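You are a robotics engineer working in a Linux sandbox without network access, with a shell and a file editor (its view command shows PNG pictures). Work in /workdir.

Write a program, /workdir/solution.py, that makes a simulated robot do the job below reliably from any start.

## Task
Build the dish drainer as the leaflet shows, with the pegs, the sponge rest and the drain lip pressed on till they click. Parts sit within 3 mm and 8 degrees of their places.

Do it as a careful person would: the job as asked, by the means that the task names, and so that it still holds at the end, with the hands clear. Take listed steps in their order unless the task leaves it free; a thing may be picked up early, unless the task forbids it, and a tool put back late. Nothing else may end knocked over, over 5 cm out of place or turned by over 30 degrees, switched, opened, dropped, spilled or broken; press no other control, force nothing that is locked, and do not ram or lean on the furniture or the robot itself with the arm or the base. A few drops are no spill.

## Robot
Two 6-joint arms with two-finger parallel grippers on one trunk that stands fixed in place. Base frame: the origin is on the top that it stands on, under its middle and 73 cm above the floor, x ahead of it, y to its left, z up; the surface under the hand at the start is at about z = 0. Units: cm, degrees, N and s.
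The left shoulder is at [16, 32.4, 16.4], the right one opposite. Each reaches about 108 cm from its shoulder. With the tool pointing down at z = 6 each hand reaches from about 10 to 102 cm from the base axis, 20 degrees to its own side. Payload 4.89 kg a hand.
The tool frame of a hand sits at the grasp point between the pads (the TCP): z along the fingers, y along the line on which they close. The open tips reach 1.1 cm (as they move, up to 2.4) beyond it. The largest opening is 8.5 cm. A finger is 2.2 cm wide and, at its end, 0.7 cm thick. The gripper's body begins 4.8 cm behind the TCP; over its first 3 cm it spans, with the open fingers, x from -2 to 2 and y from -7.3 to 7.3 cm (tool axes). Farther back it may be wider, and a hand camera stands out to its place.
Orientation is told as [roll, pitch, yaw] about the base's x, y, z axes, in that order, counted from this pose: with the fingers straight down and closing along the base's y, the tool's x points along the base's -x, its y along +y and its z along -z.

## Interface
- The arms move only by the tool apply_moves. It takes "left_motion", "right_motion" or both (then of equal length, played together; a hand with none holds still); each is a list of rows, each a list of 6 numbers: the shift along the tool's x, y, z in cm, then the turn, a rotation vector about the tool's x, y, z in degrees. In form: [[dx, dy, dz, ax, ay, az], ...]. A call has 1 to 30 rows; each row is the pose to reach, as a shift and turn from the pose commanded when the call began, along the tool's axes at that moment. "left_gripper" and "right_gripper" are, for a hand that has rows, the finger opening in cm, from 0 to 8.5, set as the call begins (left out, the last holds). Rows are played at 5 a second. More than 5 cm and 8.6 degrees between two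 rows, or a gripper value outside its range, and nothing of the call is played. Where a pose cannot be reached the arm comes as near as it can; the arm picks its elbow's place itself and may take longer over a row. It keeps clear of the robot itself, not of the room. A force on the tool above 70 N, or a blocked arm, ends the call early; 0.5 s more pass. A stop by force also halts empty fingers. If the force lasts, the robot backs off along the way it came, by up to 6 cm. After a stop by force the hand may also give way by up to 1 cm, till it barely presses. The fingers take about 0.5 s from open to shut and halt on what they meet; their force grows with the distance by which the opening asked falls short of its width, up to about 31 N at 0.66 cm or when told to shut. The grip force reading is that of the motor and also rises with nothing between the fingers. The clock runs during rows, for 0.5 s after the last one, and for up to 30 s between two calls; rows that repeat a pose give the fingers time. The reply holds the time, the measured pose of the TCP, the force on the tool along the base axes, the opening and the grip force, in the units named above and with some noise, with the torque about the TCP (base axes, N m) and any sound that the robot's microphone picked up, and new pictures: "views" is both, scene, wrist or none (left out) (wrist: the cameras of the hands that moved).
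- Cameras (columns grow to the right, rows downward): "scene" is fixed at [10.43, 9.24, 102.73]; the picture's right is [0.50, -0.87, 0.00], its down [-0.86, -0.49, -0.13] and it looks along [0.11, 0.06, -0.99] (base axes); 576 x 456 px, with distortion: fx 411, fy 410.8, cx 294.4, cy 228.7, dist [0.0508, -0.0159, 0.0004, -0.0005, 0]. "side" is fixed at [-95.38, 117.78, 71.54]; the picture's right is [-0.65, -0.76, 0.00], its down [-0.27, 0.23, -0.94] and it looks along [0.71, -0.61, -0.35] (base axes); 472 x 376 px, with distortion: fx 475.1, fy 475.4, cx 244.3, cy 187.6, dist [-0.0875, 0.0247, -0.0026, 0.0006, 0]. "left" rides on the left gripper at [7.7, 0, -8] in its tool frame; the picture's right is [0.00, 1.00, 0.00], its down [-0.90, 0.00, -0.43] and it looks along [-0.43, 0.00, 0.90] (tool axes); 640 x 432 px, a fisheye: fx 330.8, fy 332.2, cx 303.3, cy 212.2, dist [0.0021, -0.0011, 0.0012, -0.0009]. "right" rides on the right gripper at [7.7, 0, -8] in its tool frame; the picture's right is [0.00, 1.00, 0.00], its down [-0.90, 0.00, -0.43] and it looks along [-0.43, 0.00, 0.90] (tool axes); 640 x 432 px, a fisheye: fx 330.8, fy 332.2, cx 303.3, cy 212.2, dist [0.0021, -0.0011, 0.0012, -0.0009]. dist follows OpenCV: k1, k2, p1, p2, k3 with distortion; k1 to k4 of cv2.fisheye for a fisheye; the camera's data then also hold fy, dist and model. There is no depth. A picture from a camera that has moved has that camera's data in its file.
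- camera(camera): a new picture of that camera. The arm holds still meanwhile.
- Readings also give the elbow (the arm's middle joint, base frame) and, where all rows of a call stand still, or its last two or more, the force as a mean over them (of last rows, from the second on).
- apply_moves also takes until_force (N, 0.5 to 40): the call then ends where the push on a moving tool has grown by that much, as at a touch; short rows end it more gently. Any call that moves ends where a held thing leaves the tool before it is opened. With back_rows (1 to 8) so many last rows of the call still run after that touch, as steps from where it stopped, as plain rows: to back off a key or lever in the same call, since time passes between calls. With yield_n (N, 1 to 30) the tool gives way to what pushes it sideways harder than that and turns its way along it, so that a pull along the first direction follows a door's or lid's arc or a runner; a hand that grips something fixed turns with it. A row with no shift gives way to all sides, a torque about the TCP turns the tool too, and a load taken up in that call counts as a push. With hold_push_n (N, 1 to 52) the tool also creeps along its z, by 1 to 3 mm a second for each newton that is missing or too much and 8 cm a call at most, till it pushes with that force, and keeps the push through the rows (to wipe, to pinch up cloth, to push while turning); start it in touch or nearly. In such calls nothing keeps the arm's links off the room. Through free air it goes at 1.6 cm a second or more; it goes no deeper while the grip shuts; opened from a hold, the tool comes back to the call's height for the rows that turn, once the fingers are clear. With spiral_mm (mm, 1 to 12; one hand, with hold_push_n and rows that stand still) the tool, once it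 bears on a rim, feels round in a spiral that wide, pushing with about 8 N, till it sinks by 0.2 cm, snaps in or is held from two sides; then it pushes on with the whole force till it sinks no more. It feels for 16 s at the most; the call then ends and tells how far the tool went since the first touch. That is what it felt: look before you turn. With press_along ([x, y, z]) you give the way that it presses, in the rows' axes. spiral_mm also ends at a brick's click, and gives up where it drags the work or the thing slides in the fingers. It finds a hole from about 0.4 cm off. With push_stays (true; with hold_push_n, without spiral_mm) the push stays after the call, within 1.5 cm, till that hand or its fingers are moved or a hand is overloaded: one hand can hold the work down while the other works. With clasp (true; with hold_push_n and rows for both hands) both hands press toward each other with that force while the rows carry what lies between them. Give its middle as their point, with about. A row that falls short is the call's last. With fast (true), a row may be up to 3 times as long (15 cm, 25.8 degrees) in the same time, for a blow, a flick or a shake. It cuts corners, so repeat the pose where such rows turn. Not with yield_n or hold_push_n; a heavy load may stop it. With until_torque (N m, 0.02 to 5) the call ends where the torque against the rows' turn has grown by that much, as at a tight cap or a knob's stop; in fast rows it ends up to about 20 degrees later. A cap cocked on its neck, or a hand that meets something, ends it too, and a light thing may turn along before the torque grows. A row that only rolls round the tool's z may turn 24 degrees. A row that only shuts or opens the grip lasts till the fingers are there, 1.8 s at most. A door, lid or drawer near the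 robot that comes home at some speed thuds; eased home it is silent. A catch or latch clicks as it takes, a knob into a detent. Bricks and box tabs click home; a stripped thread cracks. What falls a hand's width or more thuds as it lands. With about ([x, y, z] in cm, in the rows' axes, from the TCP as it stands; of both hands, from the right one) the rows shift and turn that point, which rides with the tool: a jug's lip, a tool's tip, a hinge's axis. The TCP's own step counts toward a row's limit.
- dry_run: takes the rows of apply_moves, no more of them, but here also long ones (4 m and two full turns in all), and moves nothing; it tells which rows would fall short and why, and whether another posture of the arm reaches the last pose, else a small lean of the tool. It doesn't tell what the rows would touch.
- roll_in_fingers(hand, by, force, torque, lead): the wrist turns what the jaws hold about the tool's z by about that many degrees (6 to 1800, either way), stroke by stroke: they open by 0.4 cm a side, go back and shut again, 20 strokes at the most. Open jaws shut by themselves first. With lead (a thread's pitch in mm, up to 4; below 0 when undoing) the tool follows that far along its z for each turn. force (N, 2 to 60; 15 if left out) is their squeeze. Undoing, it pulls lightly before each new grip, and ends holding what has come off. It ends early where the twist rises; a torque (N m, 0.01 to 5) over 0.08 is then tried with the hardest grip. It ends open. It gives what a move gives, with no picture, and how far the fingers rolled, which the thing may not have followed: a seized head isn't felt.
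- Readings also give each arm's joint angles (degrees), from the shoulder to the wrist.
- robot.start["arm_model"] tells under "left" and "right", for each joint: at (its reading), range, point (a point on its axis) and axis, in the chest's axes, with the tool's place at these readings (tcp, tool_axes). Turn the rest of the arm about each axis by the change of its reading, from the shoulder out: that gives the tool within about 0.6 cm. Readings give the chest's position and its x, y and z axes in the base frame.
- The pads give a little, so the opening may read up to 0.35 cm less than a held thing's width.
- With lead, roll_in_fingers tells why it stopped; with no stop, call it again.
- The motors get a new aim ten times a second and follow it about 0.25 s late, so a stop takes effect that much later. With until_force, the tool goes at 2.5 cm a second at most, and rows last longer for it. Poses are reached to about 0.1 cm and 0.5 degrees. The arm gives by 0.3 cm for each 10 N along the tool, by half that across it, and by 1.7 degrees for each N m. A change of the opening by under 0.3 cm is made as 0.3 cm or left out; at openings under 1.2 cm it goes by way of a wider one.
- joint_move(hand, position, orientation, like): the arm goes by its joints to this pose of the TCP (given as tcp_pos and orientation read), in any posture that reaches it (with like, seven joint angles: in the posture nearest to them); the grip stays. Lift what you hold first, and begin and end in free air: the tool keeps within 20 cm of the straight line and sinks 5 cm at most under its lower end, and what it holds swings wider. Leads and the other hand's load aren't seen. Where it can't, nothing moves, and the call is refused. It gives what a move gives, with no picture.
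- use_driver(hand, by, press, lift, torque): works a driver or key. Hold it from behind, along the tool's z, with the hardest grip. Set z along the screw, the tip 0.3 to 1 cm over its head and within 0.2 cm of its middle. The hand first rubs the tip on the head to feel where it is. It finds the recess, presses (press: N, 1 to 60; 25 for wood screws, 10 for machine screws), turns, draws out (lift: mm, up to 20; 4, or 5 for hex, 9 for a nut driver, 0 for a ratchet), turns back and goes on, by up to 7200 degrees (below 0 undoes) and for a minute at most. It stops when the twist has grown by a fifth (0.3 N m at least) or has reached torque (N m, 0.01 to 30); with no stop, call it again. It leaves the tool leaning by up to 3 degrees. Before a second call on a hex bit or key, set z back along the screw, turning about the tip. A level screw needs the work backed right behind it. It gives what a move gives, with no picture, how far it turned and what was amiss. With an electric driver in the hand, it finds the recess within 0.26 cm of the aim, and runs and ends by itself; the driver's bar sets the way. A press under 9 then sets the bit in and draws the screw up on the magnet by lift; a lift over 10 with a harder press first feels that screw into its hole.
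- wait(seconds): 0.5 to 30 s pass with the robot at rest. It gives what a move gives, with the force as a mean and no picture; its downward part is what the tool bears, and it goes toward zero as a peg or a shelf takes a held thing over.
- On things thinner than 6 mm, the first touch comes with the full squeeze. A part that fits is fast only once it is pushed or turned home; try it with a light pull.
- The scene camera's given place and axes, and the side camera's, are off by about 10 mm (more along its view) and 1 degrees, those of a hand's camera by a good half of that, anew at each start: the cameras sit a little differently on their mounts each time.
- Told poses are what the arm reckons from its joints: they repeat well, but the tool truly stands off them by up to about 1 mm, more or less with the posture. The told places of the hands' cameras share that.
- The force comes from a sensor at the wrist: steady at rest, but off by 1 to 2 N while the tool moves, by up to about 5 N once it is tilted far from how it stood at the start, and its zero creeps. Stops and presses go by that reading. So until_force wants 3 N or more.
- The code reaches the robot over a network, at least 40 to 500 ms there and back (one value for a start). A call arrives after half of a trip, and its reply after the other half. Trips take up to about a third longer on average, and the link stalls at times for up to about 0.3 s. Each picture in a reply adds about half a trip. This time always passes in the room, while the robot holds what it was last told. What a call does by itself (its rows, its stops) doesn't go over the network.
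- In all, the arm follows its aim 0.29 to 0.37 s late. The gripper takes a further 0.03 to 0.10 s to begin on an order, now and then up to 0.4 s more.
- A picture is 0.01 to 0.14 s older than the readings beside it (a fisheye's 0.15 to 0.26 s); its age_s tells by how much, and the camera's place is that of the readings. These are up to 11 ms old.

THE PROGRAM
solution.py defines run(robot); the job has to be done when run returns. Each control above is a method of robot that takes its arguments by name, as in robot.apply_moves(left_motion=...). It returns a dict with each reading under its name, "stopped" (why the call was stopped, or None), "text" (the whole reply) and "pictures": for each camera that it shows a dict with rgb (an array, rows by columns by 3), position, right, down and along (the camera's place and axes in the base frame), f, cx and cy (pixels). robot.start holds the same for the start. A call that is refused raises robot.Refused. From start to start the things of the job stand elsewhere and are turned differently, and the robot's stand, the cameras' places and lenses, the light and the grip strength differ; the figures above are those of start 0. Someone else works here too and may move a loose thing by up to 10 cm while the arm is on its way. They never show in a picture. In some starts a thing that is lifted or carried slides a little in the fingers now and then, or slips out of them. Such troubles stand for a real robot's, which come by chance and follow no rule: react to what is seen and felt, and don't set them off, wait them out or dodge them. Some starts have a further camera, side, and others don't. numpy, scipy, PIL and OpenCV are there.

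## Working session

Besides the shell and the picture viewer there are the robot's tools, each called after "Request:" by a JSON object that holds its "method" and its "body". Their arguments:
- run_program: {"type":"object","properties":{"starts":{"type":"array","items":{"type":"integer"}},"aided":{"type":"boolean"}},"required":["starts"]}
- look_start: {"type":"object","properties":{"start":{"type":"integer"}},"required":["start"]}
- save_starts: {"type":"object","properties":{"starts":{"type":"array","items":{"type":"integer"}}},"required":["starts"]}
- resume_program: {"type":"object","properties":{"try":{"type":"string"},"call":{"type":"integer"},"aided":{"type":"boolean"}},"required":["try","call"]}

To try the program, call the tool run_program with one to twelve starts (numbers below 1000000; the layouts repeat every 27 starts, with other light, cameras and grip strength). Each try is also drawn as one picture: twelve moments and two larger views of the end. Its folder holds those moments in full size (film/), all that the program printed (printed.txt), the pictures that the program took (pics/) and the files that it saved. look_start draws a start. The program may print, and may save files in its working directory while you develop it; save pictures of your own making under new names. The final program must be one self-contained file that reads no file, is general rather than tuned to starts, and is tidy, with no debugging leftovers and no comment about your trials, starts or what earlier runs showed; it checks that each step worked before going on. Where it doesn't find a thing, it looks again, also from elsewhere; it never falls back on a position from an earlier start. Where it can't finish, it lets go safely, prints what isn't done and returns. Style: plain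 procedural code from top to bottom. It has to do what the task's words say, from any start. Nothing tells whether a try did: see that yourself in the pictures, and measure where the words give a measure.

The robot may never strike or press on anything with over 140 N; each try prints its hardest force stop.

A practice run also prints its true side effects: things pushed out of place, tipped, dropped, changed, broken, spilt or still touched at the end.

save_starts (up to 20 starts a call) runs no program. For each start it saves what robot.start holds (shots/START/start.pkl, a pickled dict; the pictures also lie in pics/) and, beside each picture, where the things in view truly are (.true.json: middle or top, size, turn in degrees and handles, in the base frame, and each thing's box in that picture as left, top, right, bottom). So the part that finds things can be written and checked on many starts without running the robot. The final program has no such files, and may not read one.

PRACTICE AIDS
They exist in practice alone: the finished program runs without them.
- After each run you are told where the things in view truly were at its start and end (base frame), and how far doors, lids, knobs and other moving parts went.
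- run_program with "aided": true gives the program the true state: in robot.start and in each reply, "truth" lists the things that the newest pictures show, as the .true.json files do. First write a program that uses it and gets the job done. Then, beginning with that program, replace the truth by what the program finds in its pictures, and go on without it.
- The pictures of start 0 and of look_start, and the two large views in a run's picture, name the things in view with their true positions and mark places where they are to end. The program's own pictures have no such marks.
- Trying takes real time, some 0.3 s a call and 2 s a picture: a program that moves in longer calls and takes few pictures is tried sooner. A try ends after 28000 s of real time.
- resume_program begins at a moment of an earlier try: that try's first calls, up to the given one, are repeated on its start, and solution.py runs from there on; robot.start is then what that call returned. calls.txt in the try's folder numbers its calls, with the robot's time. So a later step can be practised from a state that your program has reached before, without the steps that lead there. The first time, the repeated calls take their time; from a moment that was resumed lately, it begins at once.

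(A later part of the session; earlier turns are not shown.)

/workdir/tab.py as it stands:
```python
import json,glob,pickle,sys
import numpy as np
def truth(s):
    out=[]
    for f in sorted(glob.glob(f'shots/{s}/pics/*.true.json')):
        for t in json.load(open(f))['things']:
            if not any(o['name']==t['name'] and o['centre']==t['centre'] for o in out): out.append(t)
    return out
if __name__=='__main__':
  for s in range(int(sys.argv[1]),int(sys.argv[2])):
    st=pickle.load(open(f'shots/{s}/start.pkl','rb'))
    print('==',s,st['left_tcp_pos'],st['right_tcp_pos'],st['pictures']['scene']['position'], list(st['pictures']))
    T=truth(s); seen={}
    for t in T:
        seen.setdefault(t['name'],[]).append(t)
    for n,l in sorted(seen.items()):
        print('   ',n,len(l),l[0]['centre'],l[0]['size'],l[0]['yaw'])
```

```bash
cd /workdir; python3 tab.py 14 30; cat > mont.py <<'E'
import sys,cv2,numpy as np
def mont(files,out,cols=3,scale=1.0,labels=None):
    ims=[cv2.imread(f) if isinstance(f,str) else f for f in files]
    h=max(i.shape[0] for i in ims); w=max(i.shape[1] for i in ims)
    rows=(len(ims)+cols-1)//cols
    M=np.zeros((rows*h,cols*w,3),np.uint8)
    for k,i in enumerate(ims):
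        r,c=divmod(k,cols); M[r*h:r*h+i.shape[0],c*w:c*w+i.shape[1]]=i
        lab=labels[k] if labels else (files[k][-28:] if isinstance(files[k],str) else str(k))
        cv2.putText(M,str(lab),(c*w+3,r*h+14),0,0.5,(0,255,255),1)
    if scale!=1: M=cv2.resize(M,None,fx=scale,fy=scale,interpolation=cv2.INTER_AREA if scale<1 else cv2.INTER_CUBIC)
    cv2.imwrite(out,M)
if __name__=='__main__':
    mont(sys.argv[4:],sys.argv[1],int(sys.argv[2]),float(sys.argv[3]))
E
mkdir -p v; python3 mont.py v/a.png 3 1 shots/{1,2,3,4,5,6,7,8,9}/pics/000_scene.png
```

```text
== 14 [55.69, 6.74, 31.58] [51.58, -34.02, 25.95] [  7.4  -25.95 100.2 ] ['scene', 'right', 'left', 'side']
    bottle peg 4 [23.8, 33.1, 6.3] [1.6, 1.6, 11.8] 107.0
    cutlery divider 1 [42.2, -37.6, 5.4] [0.4, 4.9, 10.0] -125.0
    cutlery holder 1 [28.9, -26.5, 4.3] [5.6, 5.6, 8.5] 141.0
    drain lip 1 [24.4, -38.3, 0.8] [5.4, 5.7, 1.6] 179.0
    drainer base 1 [18.3, -3.7, 1.5] [32.0, 18.0, 2.9] 82.0
    drainer leaflet 1 [56.9, -5.0, 13.3] [42.0, 19.3, 26.5] -90.0
    plate hoop 4 [15.2, 30.4, 4.8] [0.6, 9.2, 8.9] -73.0
    slotted block 1 [42.2, -37.6, 1.2] [5.0, 6.4, 2.4] -125.0
    sponge rest 1 [36.7, -6.5, 1.4] [5.6, 7.4, 2.7] 86.0
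== 15 [58.79, 24.69, 29.83] [64.16, -22.02, 25.38] [ 5.03 12.91 99.29] ['scene', 'right', 'left', 'side']
    bottle peg 4 [45.0, 36.8, 6.3] [1.6, 1.6, 11.8] 89.0
    cutlery divider 1 [39.9, -28.9, 5.4] [0.4, 4.9, 10.0] -76.0
    cutlery holder 1 [23.2, -25.6, 4.3] [5.6, 5.6, 8.5] 24.0
    drain lip 1 [26.1, -35.2, 0.8] [5.4, 5.7, 1.6] 35.0
    drainer base 1 [19.6, -0.4, 1.5] [32.0, 18.0, 2.9] -98.0
    drainer leaflet 1 [54.1, -2.1, 13.3] [42.0, 19.3, 26.5] -94.0
    packing block 1 [38.5, 31.5, 1.6] [15.0, 16.7, 3.2] -91.0
    plate hoop 4 [36.0, 36.9, 4.8] [0.6, 9.2, 8.9] -91.0
    slotted block 1 [39.9, -28.9, 1.2] [5.0, 6.4, 2.4] -76.0
    sponge rest 1 [37.0, -18.7, 1.4] [5.6, 7.4, 2.7] 140.0
== 16 [63.03, 44.76, 29.1] [55.13, -10.39, 31.74] [ 30.99  15.02 111.13] ['scene', 'right', 'left', 'side']
    bottle peg 4 [35.6, 44.4, 6.3] [1.6, 1.6, 11.8] 94.0
    cutlery divider 1 [33.1, -25.6, 5.4] [0.4, 4.9, 10.0] -115.0
    cutlery holder 1 [36.6, -14.1, 4.3] [5.6, 5.6, 8.5] -152.0
    drain lip 1 [11.1, -27.6, 0.8] [5.4, 5.7, 1.6] -13.0
    drainer base 1 [29.2, 10.9, 1.5] [32.0, 18.0, 2.9] -94.0
    drainer leaflet 1 [56.3, 11.7, 13.3] [42.0, 19.3, 26.5] -91.0
    packing block 1 [29.6, 38.5, 1.6] [15.0, 16.7, 3.2] -86.0
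    plate hoop 4 [26.6, 43.7, 4.8] [0.6, 9.2, 8.9] -86.0
    slotted block 1 [33.1, -25.6, 1.2] [5.0, 6.4, 2.4] -115.0
    sponge rest 1 [21.3, -12.4, 1.4] [5.6, 7.4, 2.7] 120.0
== 17 [56.5, 21.67, 26.72] [57.88, -22.55, 34.75] [-19.54 -18.09 135.57] ['scene', 'right', 'left', 'side']
    bottle peg 4 [32.8, 36.5, 6.3] [1.6, 1.6, 11.8] 92.0
    cutlery divider 1 [46.1, -22.7, 5.4] [0.4, 4.9, 10.0] -87.0
    cutlery holder 1 [19.1, -15.6, 4.3] [5.6, 5.6, 8.5] -32.0
    drain lip 1 [45.3, -41.6, 0.8] [5.4, 5.7, 1.6] -108.0
    drainer base 1 [24.1, 4.7, 1.5] [32.0, 18.0, 2.9] -6.0
    drainer leaflet 1 [54.1, 5.6, 13.3] [42.0, 19.3, 26.5] -94.0
    packing block 1 [26.6, 30.8, 1.6] [15.0, 16.7, 3.2] -88.0
    plate hoop 4 [23.8, 36.1, 4.8] [0.6, 9.2, 8.9] -88.0
    slotted block 1 [46.1, -22.7, 1.2] [5.0, 6.4, 2.4] -87.0
    sponge rest 1 [34.7, -14.9, 1.4] [5.6, 7.4, 2.7] 139.0
== 18 [40.35, 59.0, 25.49] [47.38, 3.22, 26.29] [  9.47  -3.88 102.53] ['scene', 'right', 'left', 'side']
    bottle peg 4 [37.8, 46.2, 6.3] [1.6, 1.6, 11.8] 68.0
    cutlery divider 1 [36.5, -20.3, 5.4] [0.4, 4.9, 10.0] -89.0
    cutlery holder 1 [22.5, 2.5, 4.3] [5.6, 5.6, 8.5] 89.0
    drain lip 1 [30.7, 0.2, 0.8] [5.4, 5.7, 1.6] 150.0
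    drainer base 1 [18.1, 19.1, 1.5] [32.0, 18.0, 2.9] -175.0
    drainer leaflet 1 [61.0, 17.5, 13.3] [42.0, 19.3, 26.5] -90.0
    filter housing 2 [34.0, 69.9, 6.2] [5.6, 5.6, 12.4] 90.0
    plate hoop 4 [29.4, 49.5, 4.8] [0.6, 9.2, 8.9] -112.0
    sponge rest 1 [42.2, 2.1, 1.4] [5.6, 7.4, 2.7] 117.0
== 19 [58.71, 38.79, 25.95] [55.44, -8.89, 33.4] [  5.02  -0.95 104.87] ['scene', 'right', 'left', 'side']
    bottle peg 4 [41.1, 38.1, 6.3] [1.6, 1.6, 11.8] 67.0
    cutlery divider 1 [28.4, -28.7, 5.4] [0.4, 4.9, 10.0] -52.0
    cutlery holder 1 [39.0, -19.5, 4.3] [5.6, 5.6, 8.5] 162.0
    drain lip 1 [9.9, -18.7, 0.8] [5.4, 5.7, 1.6] -32.0
    drainer base 1 [19.6, 5.2, 1.5] [32.0, 18.0, 2.9] 76.0
    drainer leaflet 1 [60.3, 12.7, 13.3] [42.0, 19.3, 26.5] -89.0
    filter housing 1 [34.0, 59.9, 6.2] [5.6, 5.6, 12.4] 90.0
    packing block 1 [33.0, 35.8, 1.6] [15.0, 16.7, 3.2] -113.0
    plate hoop 4 [32.8, 41.7, 4.8] [0.6, 9.2, 8.9] -113.0
    sponge rest 1 [42.0, 0.8, 1.4] [5.6, 7.4, 2.7] 129.0
== 20 [50.56, 24.35, 27.73] [53.67, -16.39, 26.56] [10.43 24.58 97.97] ['scene', 'right', 'left', 'side']
    bottle peg 4 [30.1, 33.9, 6.3] [1.6, 1.6, 11.8] 93.0
    cutlery divider 1 [29.2, -29.2, 5.4] [0.4, 4.9, 10.0] -57.0
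    cutlery holder 1 [17.7, -10.9, 4.3] [5.6, 5.6, 8.5] -65.0
    drain lip 1 [18.1, -31.9, 0.8] [5.4, 5.7, 1.6] -151.0
    drainer base 1 [27.3, 9.5, 1.5] [32.0, 18.0, 2.9] 0.0
    drainer leaflet 1 [60.6, 8.6, 13.3] [42.0, 19.3, 26.5] -92.0
    packing block 1 [24.0, 28.1, 1.6] [15.0, 16.7, 3.2] -87.0
    plate hoop 4 [21.1, 33.4, 4.8] [0.6, 9.2, 8.9] -87.0
    slotted block 1 [29.2, -29.2, 1.2] [5.0, 6.4, 2.4] -57.0
    sponge rest 1 [38.7, -17.6, 1.4] [5.6, 7.4, 2.7] -116.0
== 21 [60.36, 35.46, 29.87] [54.33, -13.92, 25.35] [  5.51   7.92 110.11] ['scene', 'right', 'left', 'side']
    bottle peg 4 [48.0, 32.9, 6.3] [1.6, 1.6, 11.8] 82.0
    cutlery divider 1 [31.2, -31.4, 5.4] [0.4, 4.9, 10.0] -57.0
    cutlery holder 1 [19.5, -39.7, 4.3] [5.6, 5.6, 8.5] -85.0
    drain lip 1 [45.2, 3.1, 0.8] [5.4, 5.7, 1.6] 171.0
    drainer base 1 [19.8, -5.0, 1.5] [32.0, 18.0, 2.9] 103.0
    drainer leaflet 1 [61.9, 5.0, 13.3] [42.0, 19.3, 26.5] -90.0
    packing block 1 [40.8, 28.5, 1.6] [15.0, 16.7, 3.2] -98.0
    plate hoop 4 [39.0, 34.2, 4.8] [0.6, 9.2, 8.9] -98.0
    slotted block 1 [31.2, -31.4, 1.2] [5.0, 6.4, 2.4] -57.0
    sponge rest 1 [58.2, -25.8, 1.4] [5.6, 7.4, 2.7] -23.0
== 22 [20.08, 80.01, 29.66] [38.6, 4.31, 30.1] [-9.35  1.49 82.91] ['scene', 'right', 'left', 'side']
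    bottle peg 4 [44.2, 50.5, 6.3] [1.6, 1.6, 11.8] 91.0
    cutlery divider 1 [33.5, -15.5, 5.4] [0.4, 4.9, 10.0] -79.0
    cutlery holder 1 [35.3, -7.1, 4.3] [5.6, 5.6, 8.5] 98.0
    drain lip 1 [13.7, -23.7, 0.8] [5.4, 5.7, 1.6] 17.0
    drainer base 1 [26.8, 16.6, 1.5] [32.0, 18.0, 2.9] -151.0
    filter housing 2 [34.0, 78.7, 6.2] [5.6, 5.6, 12.4] 90.0
    inlet elbow 1 [25.8, 82.7, 2.0] [5.0, 3.1, 4.0] -90.0
    plate hoop 4 [35.2, 50.3, 4.8] [0.6, 9.2, 8.9] -89.0
    sponge rest 1 [35.8, -29.6, 1.4] [5.6, 7.4, 2.7] -153.0
== 23 [52.38, 20.03, 29.72] [50.08, -25.26, 27.2] [  7.41   2.21 103.46] ['scene', 'right', 'left', 'side']
    bottle peg 4 [42.7, 36.5, 6.3] [1.6, 1.6, 11.8] 89.0
    cutlery divider 1 [38.5, -30.3, 5.4] [0.4, 4.9, 10.0] -122.0
    cutlery holder 1 [51.0, -29.2, 4.3] [5.6, 5.6, 8.5] 176.0
    drain lip 1 [22.2, -30.6, 0.8] [5.4, 5.7, 1.6] -141.0
    drainer base 1 [26.0, 1.0, 1.5] [32.0, 18.0, 2.9] -140.0
    drainer leaflet 1 [58.8, 0.8, 13.3] [42.0, 19.3, 26.5] -97.0
    packing block 1 [36.2, 31.3, 1.6] [15.0, 16.7, 3.2] -91.0
    plate hoop 4 [33.7, 36.7, 4.8] [0.6, 9.2, 8.9] -91.0
    slotted block 1 [38.5, -30.3, 1.2] [5.0, 6.4, 2.4] -122.0
    sponge rest 1 [9.3, -24.3, 1.4] [5.6, 7.4, 2.7] 44.0
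== 24 [49.81, 38.4, 32.2] [46.8, -7.88, 33.74] [  6.39   2.25 104.46] ['scene', 'right', 'left', 'side']
    bottle peg 4 [31.5, 30.7, 6.3] [1.6, 1.6, 11.8] 72.0
    cutlery divider 1 [33.0, -18.6, 5.4] [0.4, 4.9, 10.0] -70.0
    cutlery holder 1 [25.4, -27.6, 4.3] [5.6, 5.6, 8.5] 119.0
    drain lip 1 [51.5, -15.4, 0.8] [5.4, 5.7, 1.6] -128.0
    drainer base 1 [24.1, 6.7, 1.5] [32.0, 18.0, 2.9] 180.0
    drainer leaflet 1 [58.4, 13.9, 13.3] [42.0, 19.3, 26.5] -89.0
    filter housing 1 [34.0, 59.9, 6.2] [5.6, 5.6, 12.4] 90.0
    plate hoop 4 [22.9, 33.4, 4.8] [0.6, 9.2, 8.9] -108.0
    slotted block 1 [33.0, -18.6, 1.2] [5.0, 6.4, 2.4] -70.0
    sponge rest 1 [13.4, -16.6, 1.4] [5.6, 7.4, 2.7] 118.0
== 25 [61.71, 8.67, 29.83] [59.42, -42.63, 27.05] [-9.29  0.1  82.83] ['scene', 'right', 'left', 'side']
    bottle peg 4 [32.2, 28.5, 6.3] [1.6, 1.6, 11.8] 62.0
    cutlery divider 1 [35.0, -42.2, 5.4] [0.4, 4.9, 10.0] -72.0
    cutlery holder 1 [31.0, -28.3, 4.3] [5.6, 5.6, 8.5] -110.0
    drain lip 1 [24.1, -39.8, 0.8] [5.4, 5.7, 1.6] -107.0
    drainer base 1 [26.7, -5.1, 1.5] [32.0, 18.0, 2.9] -71.0
    drainer leaflet 1 [55.0, 2.3, 13.3] [42.0, 19.3, 26.5] -97.0
    plate hoop 4 [24.2, 32.6, 4.8] [0.6, 9.2, 8.9] -118.0
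    slotted block 1 [35.0, -42.2, 1.2] [5.0, 6.4, 2.4] -72.0
    sponge rest 1 [45.7, -32.5, 1.4] [5.6, 7.4, 2.7] 61.0
== 26 [54.65, 12.69, 26.03] [59.27, -35.55, 29.22] [  7.94  21.66 100.35] ['scene', 'right', 'left', 'side']
    bottle peg 4 [39.9, 32.1, 6.3] [1.6, 1.6, 11.8] 92.0
    cutlery divider 1 [41.9, -33.7, 5.4] [0.4, 4.9, 10.0] -104.0
    cutlery holder 1 [26.8, -37.5, 4.3] [5.6, 5.6, 8.5] 99.0
    drain lip 1 [3.7, -20.3, 0.8] [5.4, 5.7, 1.6] -141.0
    drainer base 1 [35.8, -6.0, 1.5] [32.0, 18.0, 2.9] 69.0
    drainer leaflet 1 [61.9, -5.0, 13.3] [42.0, 19.3, 26.5] -90.0
    packing block 1 [33.7, 26.4, 1.6] [15.0, 16.7, 3.2] -88.0
    plate hoop 4 [30.9, 31.7, 4.8] [0.6, 9.2, 8.9] -88.0
    slotted block 1 [41.9, -33.7, 1.2] [5.0, 6.4, 2.4] -104.0
    sponge rest 1 [15.3, -5.5, 1.4] [5.6, 7.4, 2.7] -164.0
== 27 [20.94, 114.02, 31.46] [38.76, 2.67, 34.69] [-8.97  1.02 83.17] ['scene', 'right', 'left', 'side']
    bottle peg 4 [36.5, 54.7, 6.3] [1.6, 1.6, 11.8] 80.0
    cutlery divider 1 [25.8, -16.0, 5.4] [0.4, 4.9, 10.0] -110.0
    cutlery holder 1 [11.6, -16.8, 4.3] [5.6, 5.6, 8.5] 92.0
    drain lip 1 [39.2, 14.3, 0.8] [5.4, 5.7, 1.6] -82.0
    drainer base 1 [16.5, 20.5, 1.5] [32.0, 18.0, 2.9] 15.0
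    drainer leaflet 1 [55.3, 16.8, 13.3] [42.0, 19.3, 26.5] -86.0
    filter housing 1 [29.0, 92.5, 6.2] [5.6, 5.6, 12.4] 90.0
    green cartridge 1 [30.5, 133.0, 4.9] [3.6, 3.6, 9.8] 90.0
    plate hoop 4 [27.6, 56.2, 4.8] [0.6, 9.2, 8.9] -100.0
    sponge rest 1 [30.7, -3.4, 1.4] [5.6, 7.4, 2.7] 148.0
== 28 [48.91, 47.22, 27.51] [55.87, -5.04, 34.02] [ -8.28  10.89 134.23] ['scene', 'right', 'left', 'side']
    bottle peg 4 [41.7, 48.2, 6.3] [1.6, 1.6, 11.8] 85.0
    cutlery divider 1 [39.7, -15.8, 5.4] [0.4, 4.9, 10.0] -57.0
    cutlery holder 1 [13.5, 11.0, 4.3] [5.6, 5.6, 8.5] 23.0
    drain lip 1 [15.5, -24.0, 0.8] [5.4, 5.7, 1.6] -164.0
    drainer base 1 [31.9, 15.8, 1.5] [32.0, 18.0, 2.9] -89.0
    drainer leaflet 1 [56.2, 10.4, 13.3] [42.0, 19.3, 26.5] -91.0
    filter housing 1 [34.0, 69.9, 6.2] [5.6, 5.6, 12.4] 90.0
    packing block 1 [34.8, 43.4, 1.6] [15.0, 16.7, 3.2] -95.0
    plate hoop 4 [32.7, 49.0, 4.8] [0.6, 9.2, 8.9] -95.0
    sponge rest 1 [35.8, -5.1, 1.4] [5.6, 7.4, 2.7] -85.0
== 29 [46.66, -8.66, 34.15] [42.98, -56.26, 29.74] [  5.15 -15.45 103.22] ['scene', 'right', 'left', 'side']
    bottle peg 4 [28.9, 9.8, 6.3] [1.6, 1.6, 11.8] 115.0
    cutlery divider 1 [34.1, -56.6, 5.4] [0.4, 4.9, 10.0] -68.0
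    cutlery holder 1 [55.1, -56.3, 4.3] [5.6, 5.6, 8.5] -45.0
    drain lip 1 [37.8, -67.0, 0.8] [5.4, 5.7, 1.6] -107.0
    drainer base 1 [30.2, -29.1, 1.5] [32.0, 18.0, 2.9] -41.0
    drainer leaflet 1 [59.7, -27.6, 13.3] [42.0, 19.3, 26.5] -91.0
    packing block 1 [25.3, 2.2, 1.6] [15.0, 16.7, 3.2] -65.0
    plate hoop 4 [20.7, 6.0, 4.8] [0.6, 9.2, 8.9] -65.0
    slotted block 1 [34.1, -56.6, 1.2] [5.0, 6.4, 2.4] -68.0
    sponge rest 1 [19.5, -56.3, 1.4] [5.6, 7.4, 2.7] 126.0
```

View /workdir/v/a.png

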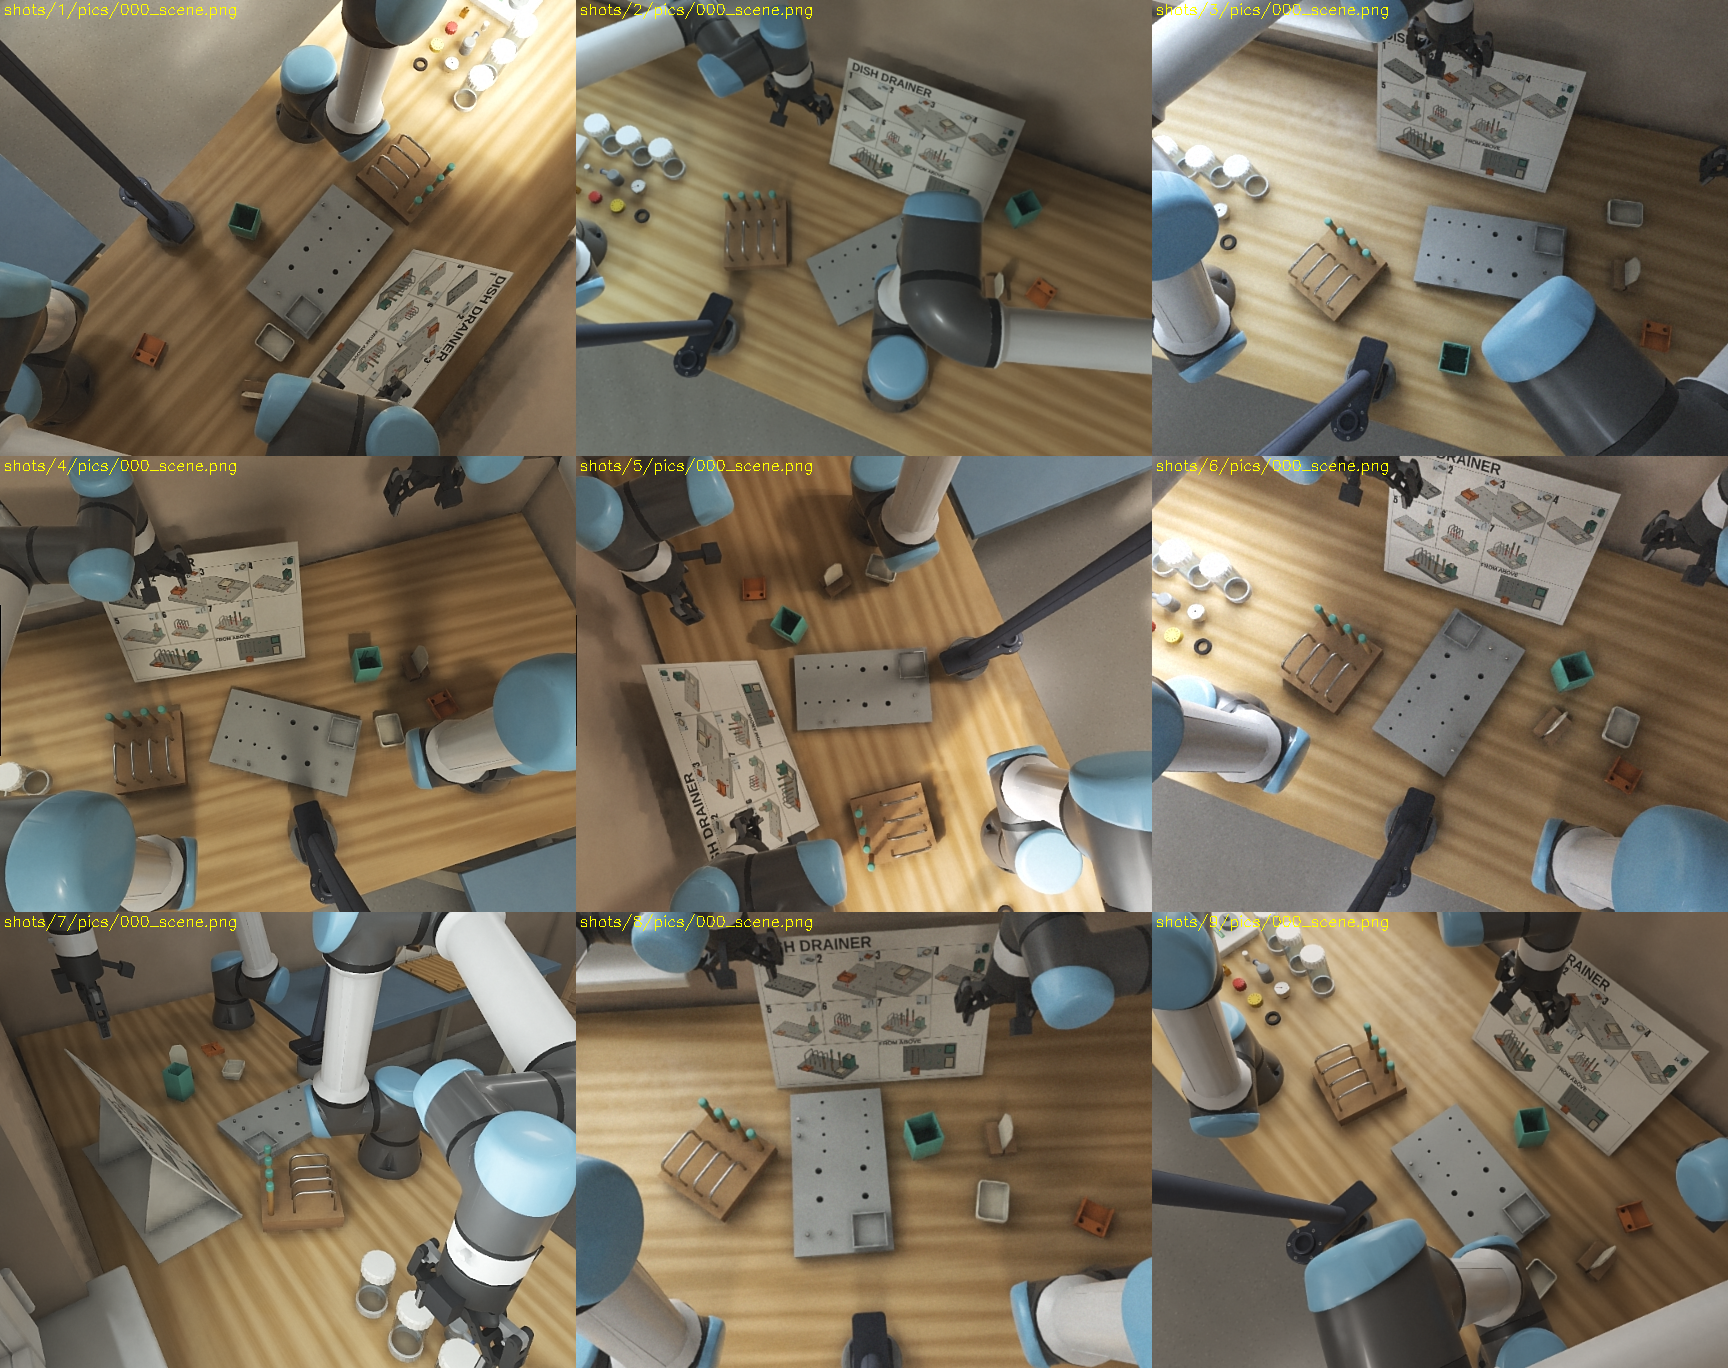

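```bash
cd /workdir; python3 mont.py v/a.png 3 1 shots/{3,8,9}/pics/000_left.png shots/{3,8,9}/pics/000_right.png shots/{3,8,9}/pics/000_side.png; python3 -c "
import pickle
for s in range(40):
    st=pickle.load(open(f'shots/{s}/start.pkl','rb'))
    a=st['arm_model']
    print(s,a['left']['point'][0],a['right']['point'][0],st['chest position'],st['left_joint angles'],st['right_joint angles'],st['pictures']['left']['f'],st['pictures']['left']['cx'],st['pictures']['right']['f'],st['pictures']['left']['rgb'].shape,st['pictures']['scene']['rgb'].shape, st['left_orientation'],st['right_orientation'])
"
```

```text
0 [6.0, 42.0, 0.0] [6.0, -42.0, 0.0] [-0.0, 0.01, 16.39] [-46.2, -36.5, 0.0, 121.6, 85.1, 90.1, -46.2] [38.9, 5.2, 0.0, 86.8, 92.0, 90.0, 38.9] 330.8 303.3 330.8 (432, 640, 3) (456, 576, 3) [0.0, 0.1, 0.0] [0.0, 0.0, 0.0]
1 [6.0, 42.0, 0.0] [6.0, -42.0, 0.0] [-0.01, -0.01, 16.38] [-80.9, 1.9, 0.0, 92.7, 94.7, 90.0, -80.9] [24.6, 16.3, 0.0, 76.3, 92.6, 90.0, 24.7] 330.8 303.3 330.8 (432, 640, 3) (456, 576, 3) [0.0, 0.0, 0.0] [0.0, 0.0, 0.0]
2 [6.0, 42.0, 0.0] [6.0, -42.0, 0.0] [-0.01, 0.0, 16.4] [35.0, 14.9, 0.0, 82.0, 96.8, 90.0, 35.1] [-72.2, 5.7, 0.0, 86.6, 92.3, 90.0, -72.2] 330.8 303.3 330.8 (432, 640, 3) (456, 576, 3) [0.1, 0.1, 0.1] [0.0, 0.0, 0.0]
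3 [6.0, 42.0, 0.0] [6.0, -42.0, 0.0] [-0.01, 0.01, 16.4] [30.0, 22.6, 0.0, 66.0, 88.7, 90.0, 30.0] [-34.4, -8.1, 0.0, 109.0, 100.9, 89.9, -34.5] 330.8 303.3 330.8 (432, 640, 3) (456, 576, 3) [-0.1, -0.1, 0.0] [0.0, -0.1, 0.0]
4 [6.0, 42.0, 0.0] [6.0, -42.0, 0.0] [-0.01, 0.01, 16.4] [13.5, 5.0, 0.0, 96.4, 101.4, 90.0, 13.6] [-8.7, -3.8, 0.0, 95.8, 92.1, 90.0, -8.7] 330.8 303.3 330.8 (432, 640, 3) (456, 576, 3) [0.0, 0.0, 0.0] [0.0, 0.0, 0.1]
5 [6.0, 42.0, 0.0] [6.0, -42.0, 0.0] [0.01, -0.0, 16.39] [10.3, 2.3, 0.0, 102.2, 104.4, 90.0, 10.3] [1.4, -7.4, 0.0, 105.9, 98.4, 90.0, 1.4] 330.8 303.3 330.8 (432, 640, 3) (456, 576, 3) [0.0, 0.1, 0.1] [0.0, 0.1, 0.0]
6 [6.0, 42.0, 0.0] [6.0, -42.0, 0.0] [0.0, -0.02, 16.41] [6.4, -2.8, 0.0, 101.0, 98.2, 90.0, 6.4] [2.1, 3.5, 0.0, 96.6, 100.1, 90.0, 2.1] 330.8 303.3 330.8 (432, 640, 3) (456, 576, 3) [0.0, 0.0, 0.0] [0.0, 0.0, 0.0]
7 [6.0, 42.0, 0.0] [6.0, -42.0, 0.0] [0.0, -0.0, 16.41] [-67.6, 8.7, 0.0, 95.7, 104.3, 90.0, -67.6] [29.4, 21.8, 0.0, 69.2, 91.1, 90.0, 29.4] 330.8 303.3 330.8 (432, 640, 3) (456, 576, 3) [0.0, 0.0, 0.0] [0.0, -0.1, 0.0]
8 [6.0, 42.0, 0.0] [6.0, -42.0, 0.0] [-0.01, 0.01, 16.4] [11.3, 15.5, 0.0, 87.3, 102.8, 90.0, 11.3] [6.0, -2.0, 0.0, 106.5, 104.5, 90.0, 6.0] 330.8 303.3 330.8 (432, 640, 3) (456, 576, 3) [0.0, 0.0, 0.0] [0.0, 0.0, 0.0]
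9 [6.0, 42.0, 0.0] [6.0, -42.0, 0.0] [-0.0, -0.02, 16.41] [32.6, 12.1, 0.0, 85.3, 97.4, 90.0, 32.6] [-22.8, -21.4, 0.0, 114.3, 92.6, 89.9, -22.8] 330.8 303.3 330.8 (432, 640, 3) (456, 576, 3) [0.0, 0.0, 0.1] [0.2, 0.2, 0.1]
10 [6.0, 42.0, 0.0] [6.0, -42.0, 0.0] [0.0, -0.0, 16.4] [23.8, 16.0, 0.0, 82.4, 98.1, 89.9, 24.1] [-15.8, -7.0, 0.0, 111.8, 104.9, 90.0, -15.7] 330.8 303.3 330.8 (432, 640, 3) (456, 576, 3) [0.0, 0.4, 0.3] [0.0, 0.0, -0.1]
11 [6.0, 42.0, 0.0] [6.0, -42.0, 0.0] [-0.01, -0.01, 16.4] [18.6, 15.2, 0.0, 83.4, 98.6, 90.0, 18.6] [-22.0, -5.2, 0.0, 101.3, 96.1, 90.0, -22.0] 330.8 303.3 330.8 (432, 640, 3) (456, 576, 3) [0.0, 0.0, 0.1] [0.0, 0.0, 0.0]
12 [6.0, 42.0, 0.0] [6.0, -42.0, 0.0] [-0.01, -0.0, 16.41] [19.9, 10.9, 0.0, 80.8, 91.8, 90.0, 19.9] [-9.1, -9.9, 0.0, 111.8, 102.0, 90.1, -9.1] 330.8 303.3 330.8 (432, 640, 3) (456, 576, 3) [0.0, 0.0, 0.0] [-0.1, 0.0, 0.0]
13 [6.0, 42.0, 0.0] [6.0, -42.0, 0.0] [-0.01, 0.02, 16.42] [-39.3, -17.4, 0.0, 116.9, 99.6, 90.0, -39.3] [37.8, 18.7, 0.0, 80.9, 99.6, 90.0, 37.8] 330.8 303.3 330.8 (432, 640, 3) (456, 576, 3) [0.0, 0.0, 0.0] [0.0, 0.0, 0.0]
14 [6.0, 42.0, 0.0] [6.0, -42.0, 0.0] [0.01, -0.0, 16.39] [22.7, 14.0, 0.0, 78.7, 92.7, 90.1, 22.7] [-6.9, -5.4, 0.0, 108.0, 102.6, 89.9, -6.9] 330.8 303.3 330.8 (432, 640, 3) (456, 576, 3) [0.1, 0.0, -0.1] [0.1, 0.0, 0.0]
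15 [6.0, 42.0, 0.0] [6.0, -42.0, 0.0] [-0.0, 0.01, 16.4] [4.2, 6.7, 0.0, 90.0, 96.7, 90.0, 4.2] [6.4, 15.8, 0.0, 85.5, 101.3, 90.0, 6.4] 330.8 303.3 330.8 (432, 640, 3) (456, 576, 3) [0.0, 0.0, 0.0] [0.0, 0.0, 0.0]
16 [6.0, 42.0, 0.0] [6.0, -42.0, 0.0] [0.01, 0.01, 16.39] [-16.4, 9.0, 0.0, 88.5, 97.5, 90.0, -16.4] [19.5, 10.5, 0.0, 82.8, 93.3, 90.0, 19.5] 330.8 303.3 330.8 (432, 640, 3) (456, 576, 3) [0.0, -0.1, 0.0] [0.0, 0.0, 0.0]
17 [6.0, 42.0, 0.0] [6.0, -42.0, 0.0] [-0.0, -0.01, 16.41] [7.7, 5.9, 0.0, 95.4, 101.2, 90.0, 7.6] [6.6, 6.2, 0.0, 83.4, 89.5, 90.0, 6.6] 330.8 303.3 330.8 (432, 640, 3) (456, 576, 3) [0.0, 0.1, -0.1] [0.0, 0.0, 0.0]
18 [6.0, 42.0, 0.0] [6.0, -42.0, 0.0] [0.0, -0.01, 16.39] [-46.8, -17.3, 0.0, 118.0, 100.7, 90.0, -46.8] [34.9, 15.3, 0.0, 84.8, 100.2, 90.0, 34.9] 330.8 303.3 330.8 (432, 640, 3) (456, 576, 3) [0.0, 0.0, 0.0] [0.0, 0.0, 0.0]
19 [6.0, 42.0, 0.0] [6.0, -42.0, 0.0] [-0.0, 0.0, 16.41] [-11.2, 3.8, 0.0, 98.9, 102.8, 90.0, -11.2] [20.8, 11.9, 0.0, 78.6, 90.5, 90.1, 20.8] 330.8 303.3 330.8 (432, 640, 3) (456, 576, 3) [0.0, 0.0, 0.0] [-0.1, 0.0, 0.0]
20 [6.0, 42.0, 0.0] [6.0, -42.0, 0.0] [0.01, 0.0, 16.41] [5.4, -3.5, 0.0, 103.6, 100.1, 90.0, 5.4] [13.9, 5.4, 0.0, 96.3, 101.7, 90.0, 13.9] 330.8 303.3 330.8 (432, 640, 3) (456, 576, 3) [0.0, 0.0, 0.1] [0.0, 0.0, 0.0]
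21 [6.0, 42.0, 0.0] [6.0, -42.0, 0.0] [0.01, -0.01, 16.41] [-7.3, 5.6, 0.0, 91.1, 96.7, 90.0, -7.3] [16.3, 8.2, 0.0, 94.9, 103.1, 90.0, 16.3] 330.8 303.3 330.8 (432, 640, 3) (456, 576, 3) [0.0, 0.0, 0.0] [0.0, 0.0, 0.0]
22 [6.0, 42.0, 0.0] [6.0, -42.0, 0.0] [0.0, 0.0, 16.41] [-89.0, -14.7, 0.0, 110.0, 95.4, 90.0, -89.0] [41.2, 8.2, 0.0, 87.9, 96.1, 90.0, 41.2] 330.8 303.3 330.8 (432, 640, 3) (456, 576, 3) [0.0, 0.0, 0.0] [0.0, 0.0, 0.0]
23 [6.0, 42.0, 0.0] [6.0, -42.0, 0.0] [-0.0, -0.0, 16.41] [10.2, 0.9, 0.0, 96.4, 97.3, 90.0, 10.2] [4.2, -4.5, 0.0, 105.3, 100.8, 90.0, 4.3] 330.8 303.3 330.8 (432, 640, 3) (456, 576, 3) [0.0, 0.0, 0.0] [0.0, 0.0, 0.0]
24 [6.0, 42.0, 0.0] [6.0, -42.0, 0.0] [0.0, -0.02, 16.41] [-13.0, -9.9, 0.0, 102.6, 92.7, 90.1, -12.9] [25.3, 3.1, 0.0, 88.2, 91.3, 90.0, 25.4] 330.8 303.3 330.8 (432, 640, 3) (456, 576, 3) [0.1, 0.0, 0.1] [-0.1, 0.0, 0.0]
25 [6.0, 42.0, 0.0] [6.0, -42.0, 0.0] [-0.0, -0.0, 16.39] [19.0, 19.8, 0.0, 73.7, 93.5, 90.0, 19.0] [-15.2, 4.4, 0.0, 96.7, 101.1, 90.0, -15.2] 330.8 303.3 330.8 (432, 640, 3) (456, 576, 3) [0.0, 0.0, 0.0] [0.0, 0.0, 0.0]
26 [6.0, 42.0, 0.0] [6.0, -42.0, 0.0] [-0.01, 0.0, 16.39] [17.4, 9.3, 0.0, 92.7, 101.9, 89.9, 17.4] [-7.5, 4.3, 0.0, 93.6, 97.8, 90.0, -7.6] 330.8 303.3 330.8 (432, 640, 3) (456, 576, 3) [0.0, 0.0, 0.0] [0.0, 0.0, 0.0]
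27 [6.0, 42.0, 0.0] [6.0, -42.0, 0.0] [-0.01, 0.0, 16.41] [-88.8, 33.2, 0.0, 51.4, 84.6, 90.0, -88.8] [39.7, 6.1, 0.0, 83.5, 89.6, 90.0, 39.7] 330.8 303.3 330.8 (432, 640, 3) (456, 576, 3) [0.0, 0.0, 0.0] [0.0, 0.1, 0.0]
28 [6.0, 42.0, 0.0] [6.0, -42.0, 0.0] [0.0, -0.01, 16.4] [-25.1, -10.3, 0.0, 109.8, 99.5, 89.9, -25.0] [24.1, 15.6, 0.0, 73.2, 88.8, 90.0, 24.0] 330.8 303.3 330.8 (432, 640, 3) (456, 576, 3) [-0.1, 0.0, 0.0] [0.0, -0.1, 0.0]
29 [6.0, 42.0, 0.0] [6.0, -42.0, 0.0] [0.01, 0.0, 16.4] [39.4, 19.9, 0.0, 67.2, 87.1, 90.0, 39.4] [-40.9, -16.2, 0.0, 111.0, 94.9, 89.9, -40.9] 330.8 303.3 330.8 (432, 640, 3) (456, 576, 3) [0.0, 0.0, 0.0] [0.0, -0.1, 0.0]
30 [6.0, 42.0, 0.0] [6.0, -42.0, 0.0] [-0.01, -0.02, 16.39] [36.8, 18.0, 0.0, 84.7, 102.7, 90.0, 36.8] [-42.7, -5.6, 0.0, 97.3, 91.8, 90.0, -42.8] 330.8 303.3 330.8 (432, 640, 3) (456, 576, 3) [0.0, 0.0, 0.0] [-0.1, 0.0, 0.0]
31 [6.0, 42.0, 0.0] [6.0, -42.0, 0.0] [0.02, -0.0, 16.38] [19.3, 10.3, 0.0, 81.1, 91.5, 90.0, 19.4] [-3.4, -2.7, 0.0, 95.7, 93.0, 90.0, -3.5] 330.8 303.3 330.8 (432, 640, 3) (456, 576, 3) [0.0, 0.0, 0.1] [0.0, 0.0, 0.0]
32 [6.0, 42.0, 0.0] [6.0, -42.0, 0.0] [-0.0, 0.0, 16.39] [17.2, 8.0, 0.0, 83.9, 91.9, 90.0, 17.3] [2.3, -7.0, 0.0, 103.5, 96.5, 90.0, 2.2] 330.8 303.3 330.8 (432, 640, 3) (456, 576, 3) [0.0, 0.0, 0.0] [0.0, 0.0, 0.1]
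33 [6.0, 42.0, 0.0] [6.0, -42.0, 0.0] [0.01, 0.02, 16.39] [6.3, 7.4, 0.0, 87.2, 94.7, 90.0, 6.4] [-0.7, 7.7, 0.0, 82.5, 90.2, 90.0, -0.7] 330.8 303.3 330.8 (432, 640, 3) (456, 576, 3) [0.0, 0.0, 0.1] [0.0, 0.0, 0.1]
34 [6.0, 42.0, 0.0] [6.0, -42.0, 0.0] [-0.01, -0.0, 16.39] [-67.5, 8.1, 0.0, 94.9, 103.1, 90.1, -67.5] [22.3, 22.2, 0.0, 76.7, 98.9, 90.0, 22.2] 330.8 303.3 330.8 (432, 640, 3) (456, 576, 3) [0.1, 0.0, 0.0] [0.0, 0.0, 0.1]
35 [6.0, 42.0, 0.0] [6.0, -42.0, 0.0] [0.0, -0.0, 16.39] [3.0, 4.1, 0.0, 100.9, 105.1, 90.0, 3.0] [3.8, 5.5, 0.0, 93.0, 98.6, 90.0, 3.8] 330.8 303.3 330.8 (432, 640, 3) (456, 576, 3) [0.0, -0.1, 0.0] [0.0, -0.1, 0.0]
36 [6.0, 42.0, 0.0] [6.0, -42.0, 0.0] [0.01, 0.0, 16.39] [22.9, 14.5, 0.0, 81.1, 95.6, 90.0, 22.9] [-22.0, 7.6, 0.0, 91.0, 98.6, 90.0, -22.0] 330.8 303.3 330.8 (432, 640, 3) (456, 576, 3) [0.0, 0.0, 0.0] [0.0, 0.0, 0.0]
37 [6.0, 42.0, 0.0] [6.0, -42.0, 0.0] [-0.01, 0.0, 16.39] [17.9, 8.5, 0.0, 83.1, 91.6, 89.9, 17.9] [-8.8, -4.3, 0.0, 104.7, 100.6, 90.0, -8.8] 330.8 303.3 330.8 (432, 640, 3) (456, 576, 3) [-0.1, 0.0, 0.0] [0.0, -0.1, 0.0]
38 [6.0, 42.0, 0.0] [6.0, -42.0, 0.0] [0.0, 0.01, 16.4] [23.1, 14.6, 0.0, 78.0, 92.6, 90.0, 23.2] [-8.8, 0.0, 0.0, 103.6, 103.5, 90.1, -8.8] 330.8 303.3 330.8 (432, 640, 3) (456, 576, 3) [0.0, 0.0, 0.1] [-0.1, 0.1, 0.0]
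39 [6.0, 42.0, 0.0] [6.0, -42.0, 0.0] [0.0, 0.02, 16.4] [10.9, 1.7, 0.0, 95.8, 97.4, 90.0, 10.9] [-9.9, 5.2, 0.0, 87.5, 92.8, 90.1, -10.0] 330.8 303.3 330.8 (432, 640, 3) (456, 576, 3) [0.0, 0.0, 0.0] [-0.1, 0.0, 0.1]
```

View /workdir/v/a.png

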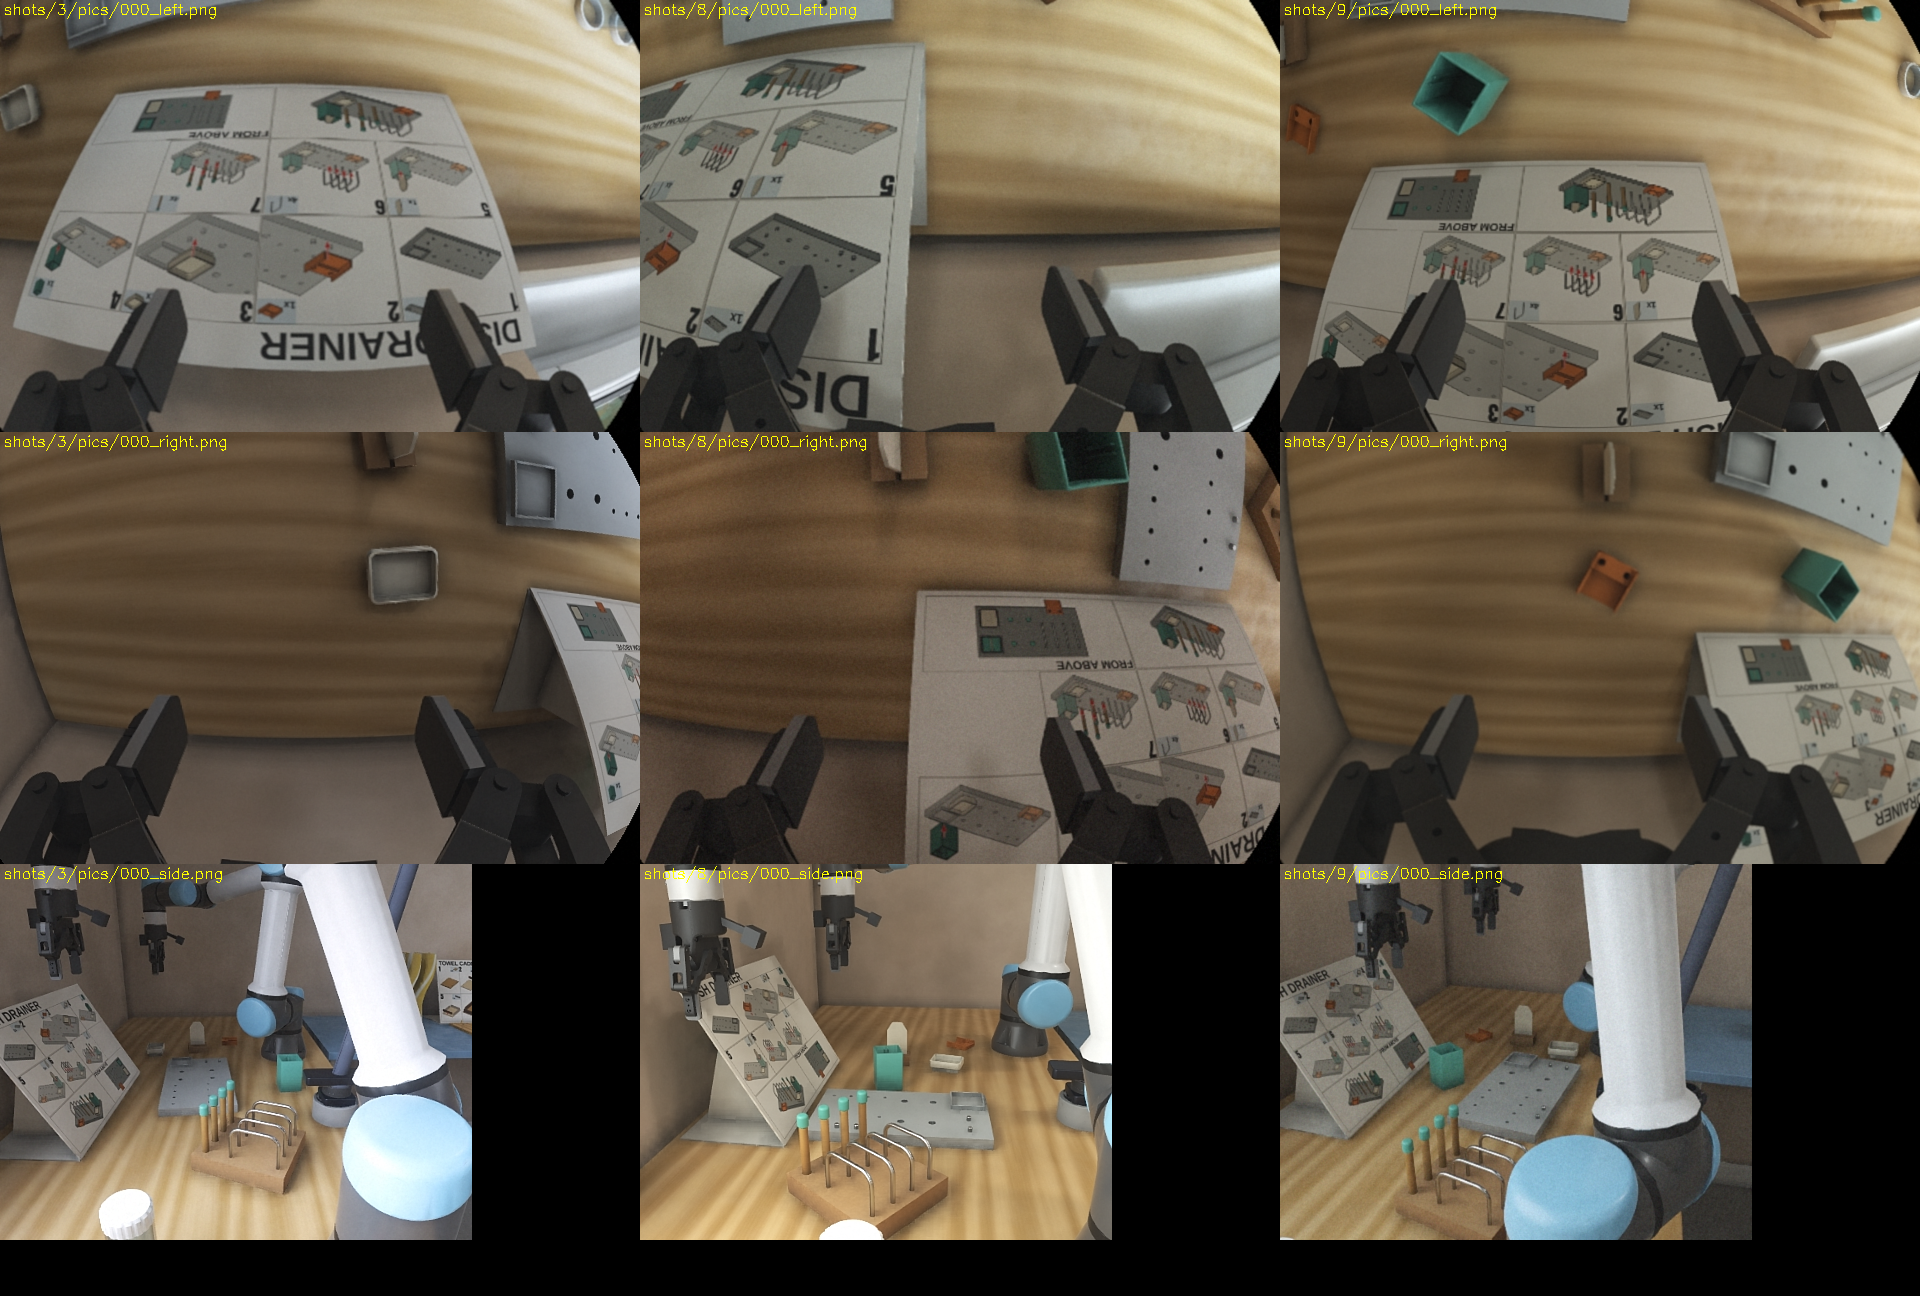

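```bash
cd /workdir; cat > explib.py <<'E'
import numpy as np, cv2, json, pickle, time
from scipy.spatial.transform import Rotation as Rot
R0=np.diag([-1.,1,-1])
def ori(r,p,y): return Rot.from_euler('xyz',[r,p,y],degrees=True).as_matrix()@R0
S={}
def init(robot):
    S['robot']=robot; S['last']=robot.start; S['n']=0; S['log']=[]
def pose(h):
    r=S['last']; return np.array(r[h+'_tcp_pos'],float), ori(*r[h+'_orientation'])
def call(**k):
    r=S['robot'].apply_moves(**k); S['last']=r
    if r['stopped']: print('stopped',r['stopped'])
    return r
def goto(h,p,R,grip=None,step=4.5,**k):
    while True:
        p0,Ra=pose(h)
        d=Ra.T@(np.array(p,float)-p0); w=Rot.from_matrix(Ra.T@R).as_rotvec(degrees=True)
        n=int(max(1,np.ceil(np.linalg.norm(d)/step),np.ceil(np.linalg.norm(w)/8)))
        rows=[list(np.r_[d,w]*(i+1)/n) for i in range(min(n,30))]
        a={h+'_motion':rows}
        if grip is not None: a[h+'_gripper']=grip
        r=call(**a,**k)
        if n<=30 or r['stopped']: return r
def shot(h,tag=''):
    r=S['robot'].camera(camera=h)
    pic=r['pictures'][h]
    S['log'].append(dict(tag=tag,cam=h,pic=pic,last={k:v for k,v in S['last'].items() if k!='pictures'},truth=r.get('truth')))
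    return pic
def save(): pickle.dump(S['log'],open('log.pkl','wb'))
CAMP=np.array([7.7,0,-8.]); CAMZ=np.array([-0.431,0,0.9023])
def lookat(h,target,dist,R):
    p=np.array(target,float)-R@(CAMP+CAMZ*dist)
    return goto(h,p,R)
E
cat explib.py - > solution.py <<'E'
def run(robot):
    init(robot)
    print(robot.start['text']); print(robot.start['truth'])
    p,R=pose('left'); goto('left',p+[0,0,10],R); goto('left',[35,55,35],R)
    p,R=pose('right'); goto('right',p+[0,0,10],R)
    goto('right',[40,-15,35],R)
    Rl=ori(0,-30,0)
    for z,x in ((20,64),(13,60),(6,56)):
        for y in (-19,-10,0,9):
            lookat('right',[x,y,z+1],17,Rl); shot('right','leaf')
    goto('right',[40,-5,30],ori(0,0,0))
    r=shot('scene'); print(r.keys())
    Rv=ori(0,25.5,0)
    for t,d in (([34,3.9,3],25),([43,3.9,3],17),([34,3.9,3],17),([25,3.9,3],17),([38.4,-12.2,8],17),([38,-27.4,10],17),([25.7,-24,2],15),):
        goto('right',np.array(t)-Rv@(CAMP+CAMZ*d)+[0,0,10],Rv)
        lookat('right',t,d,Rv); shot('right','top')
        goto('right',np.array(t)-Rv@(CAMP+CAMZ*d)+[0,0,10],Rv)
    print(S['last']['text'])
    save()
E
```

```text
(no output)
```

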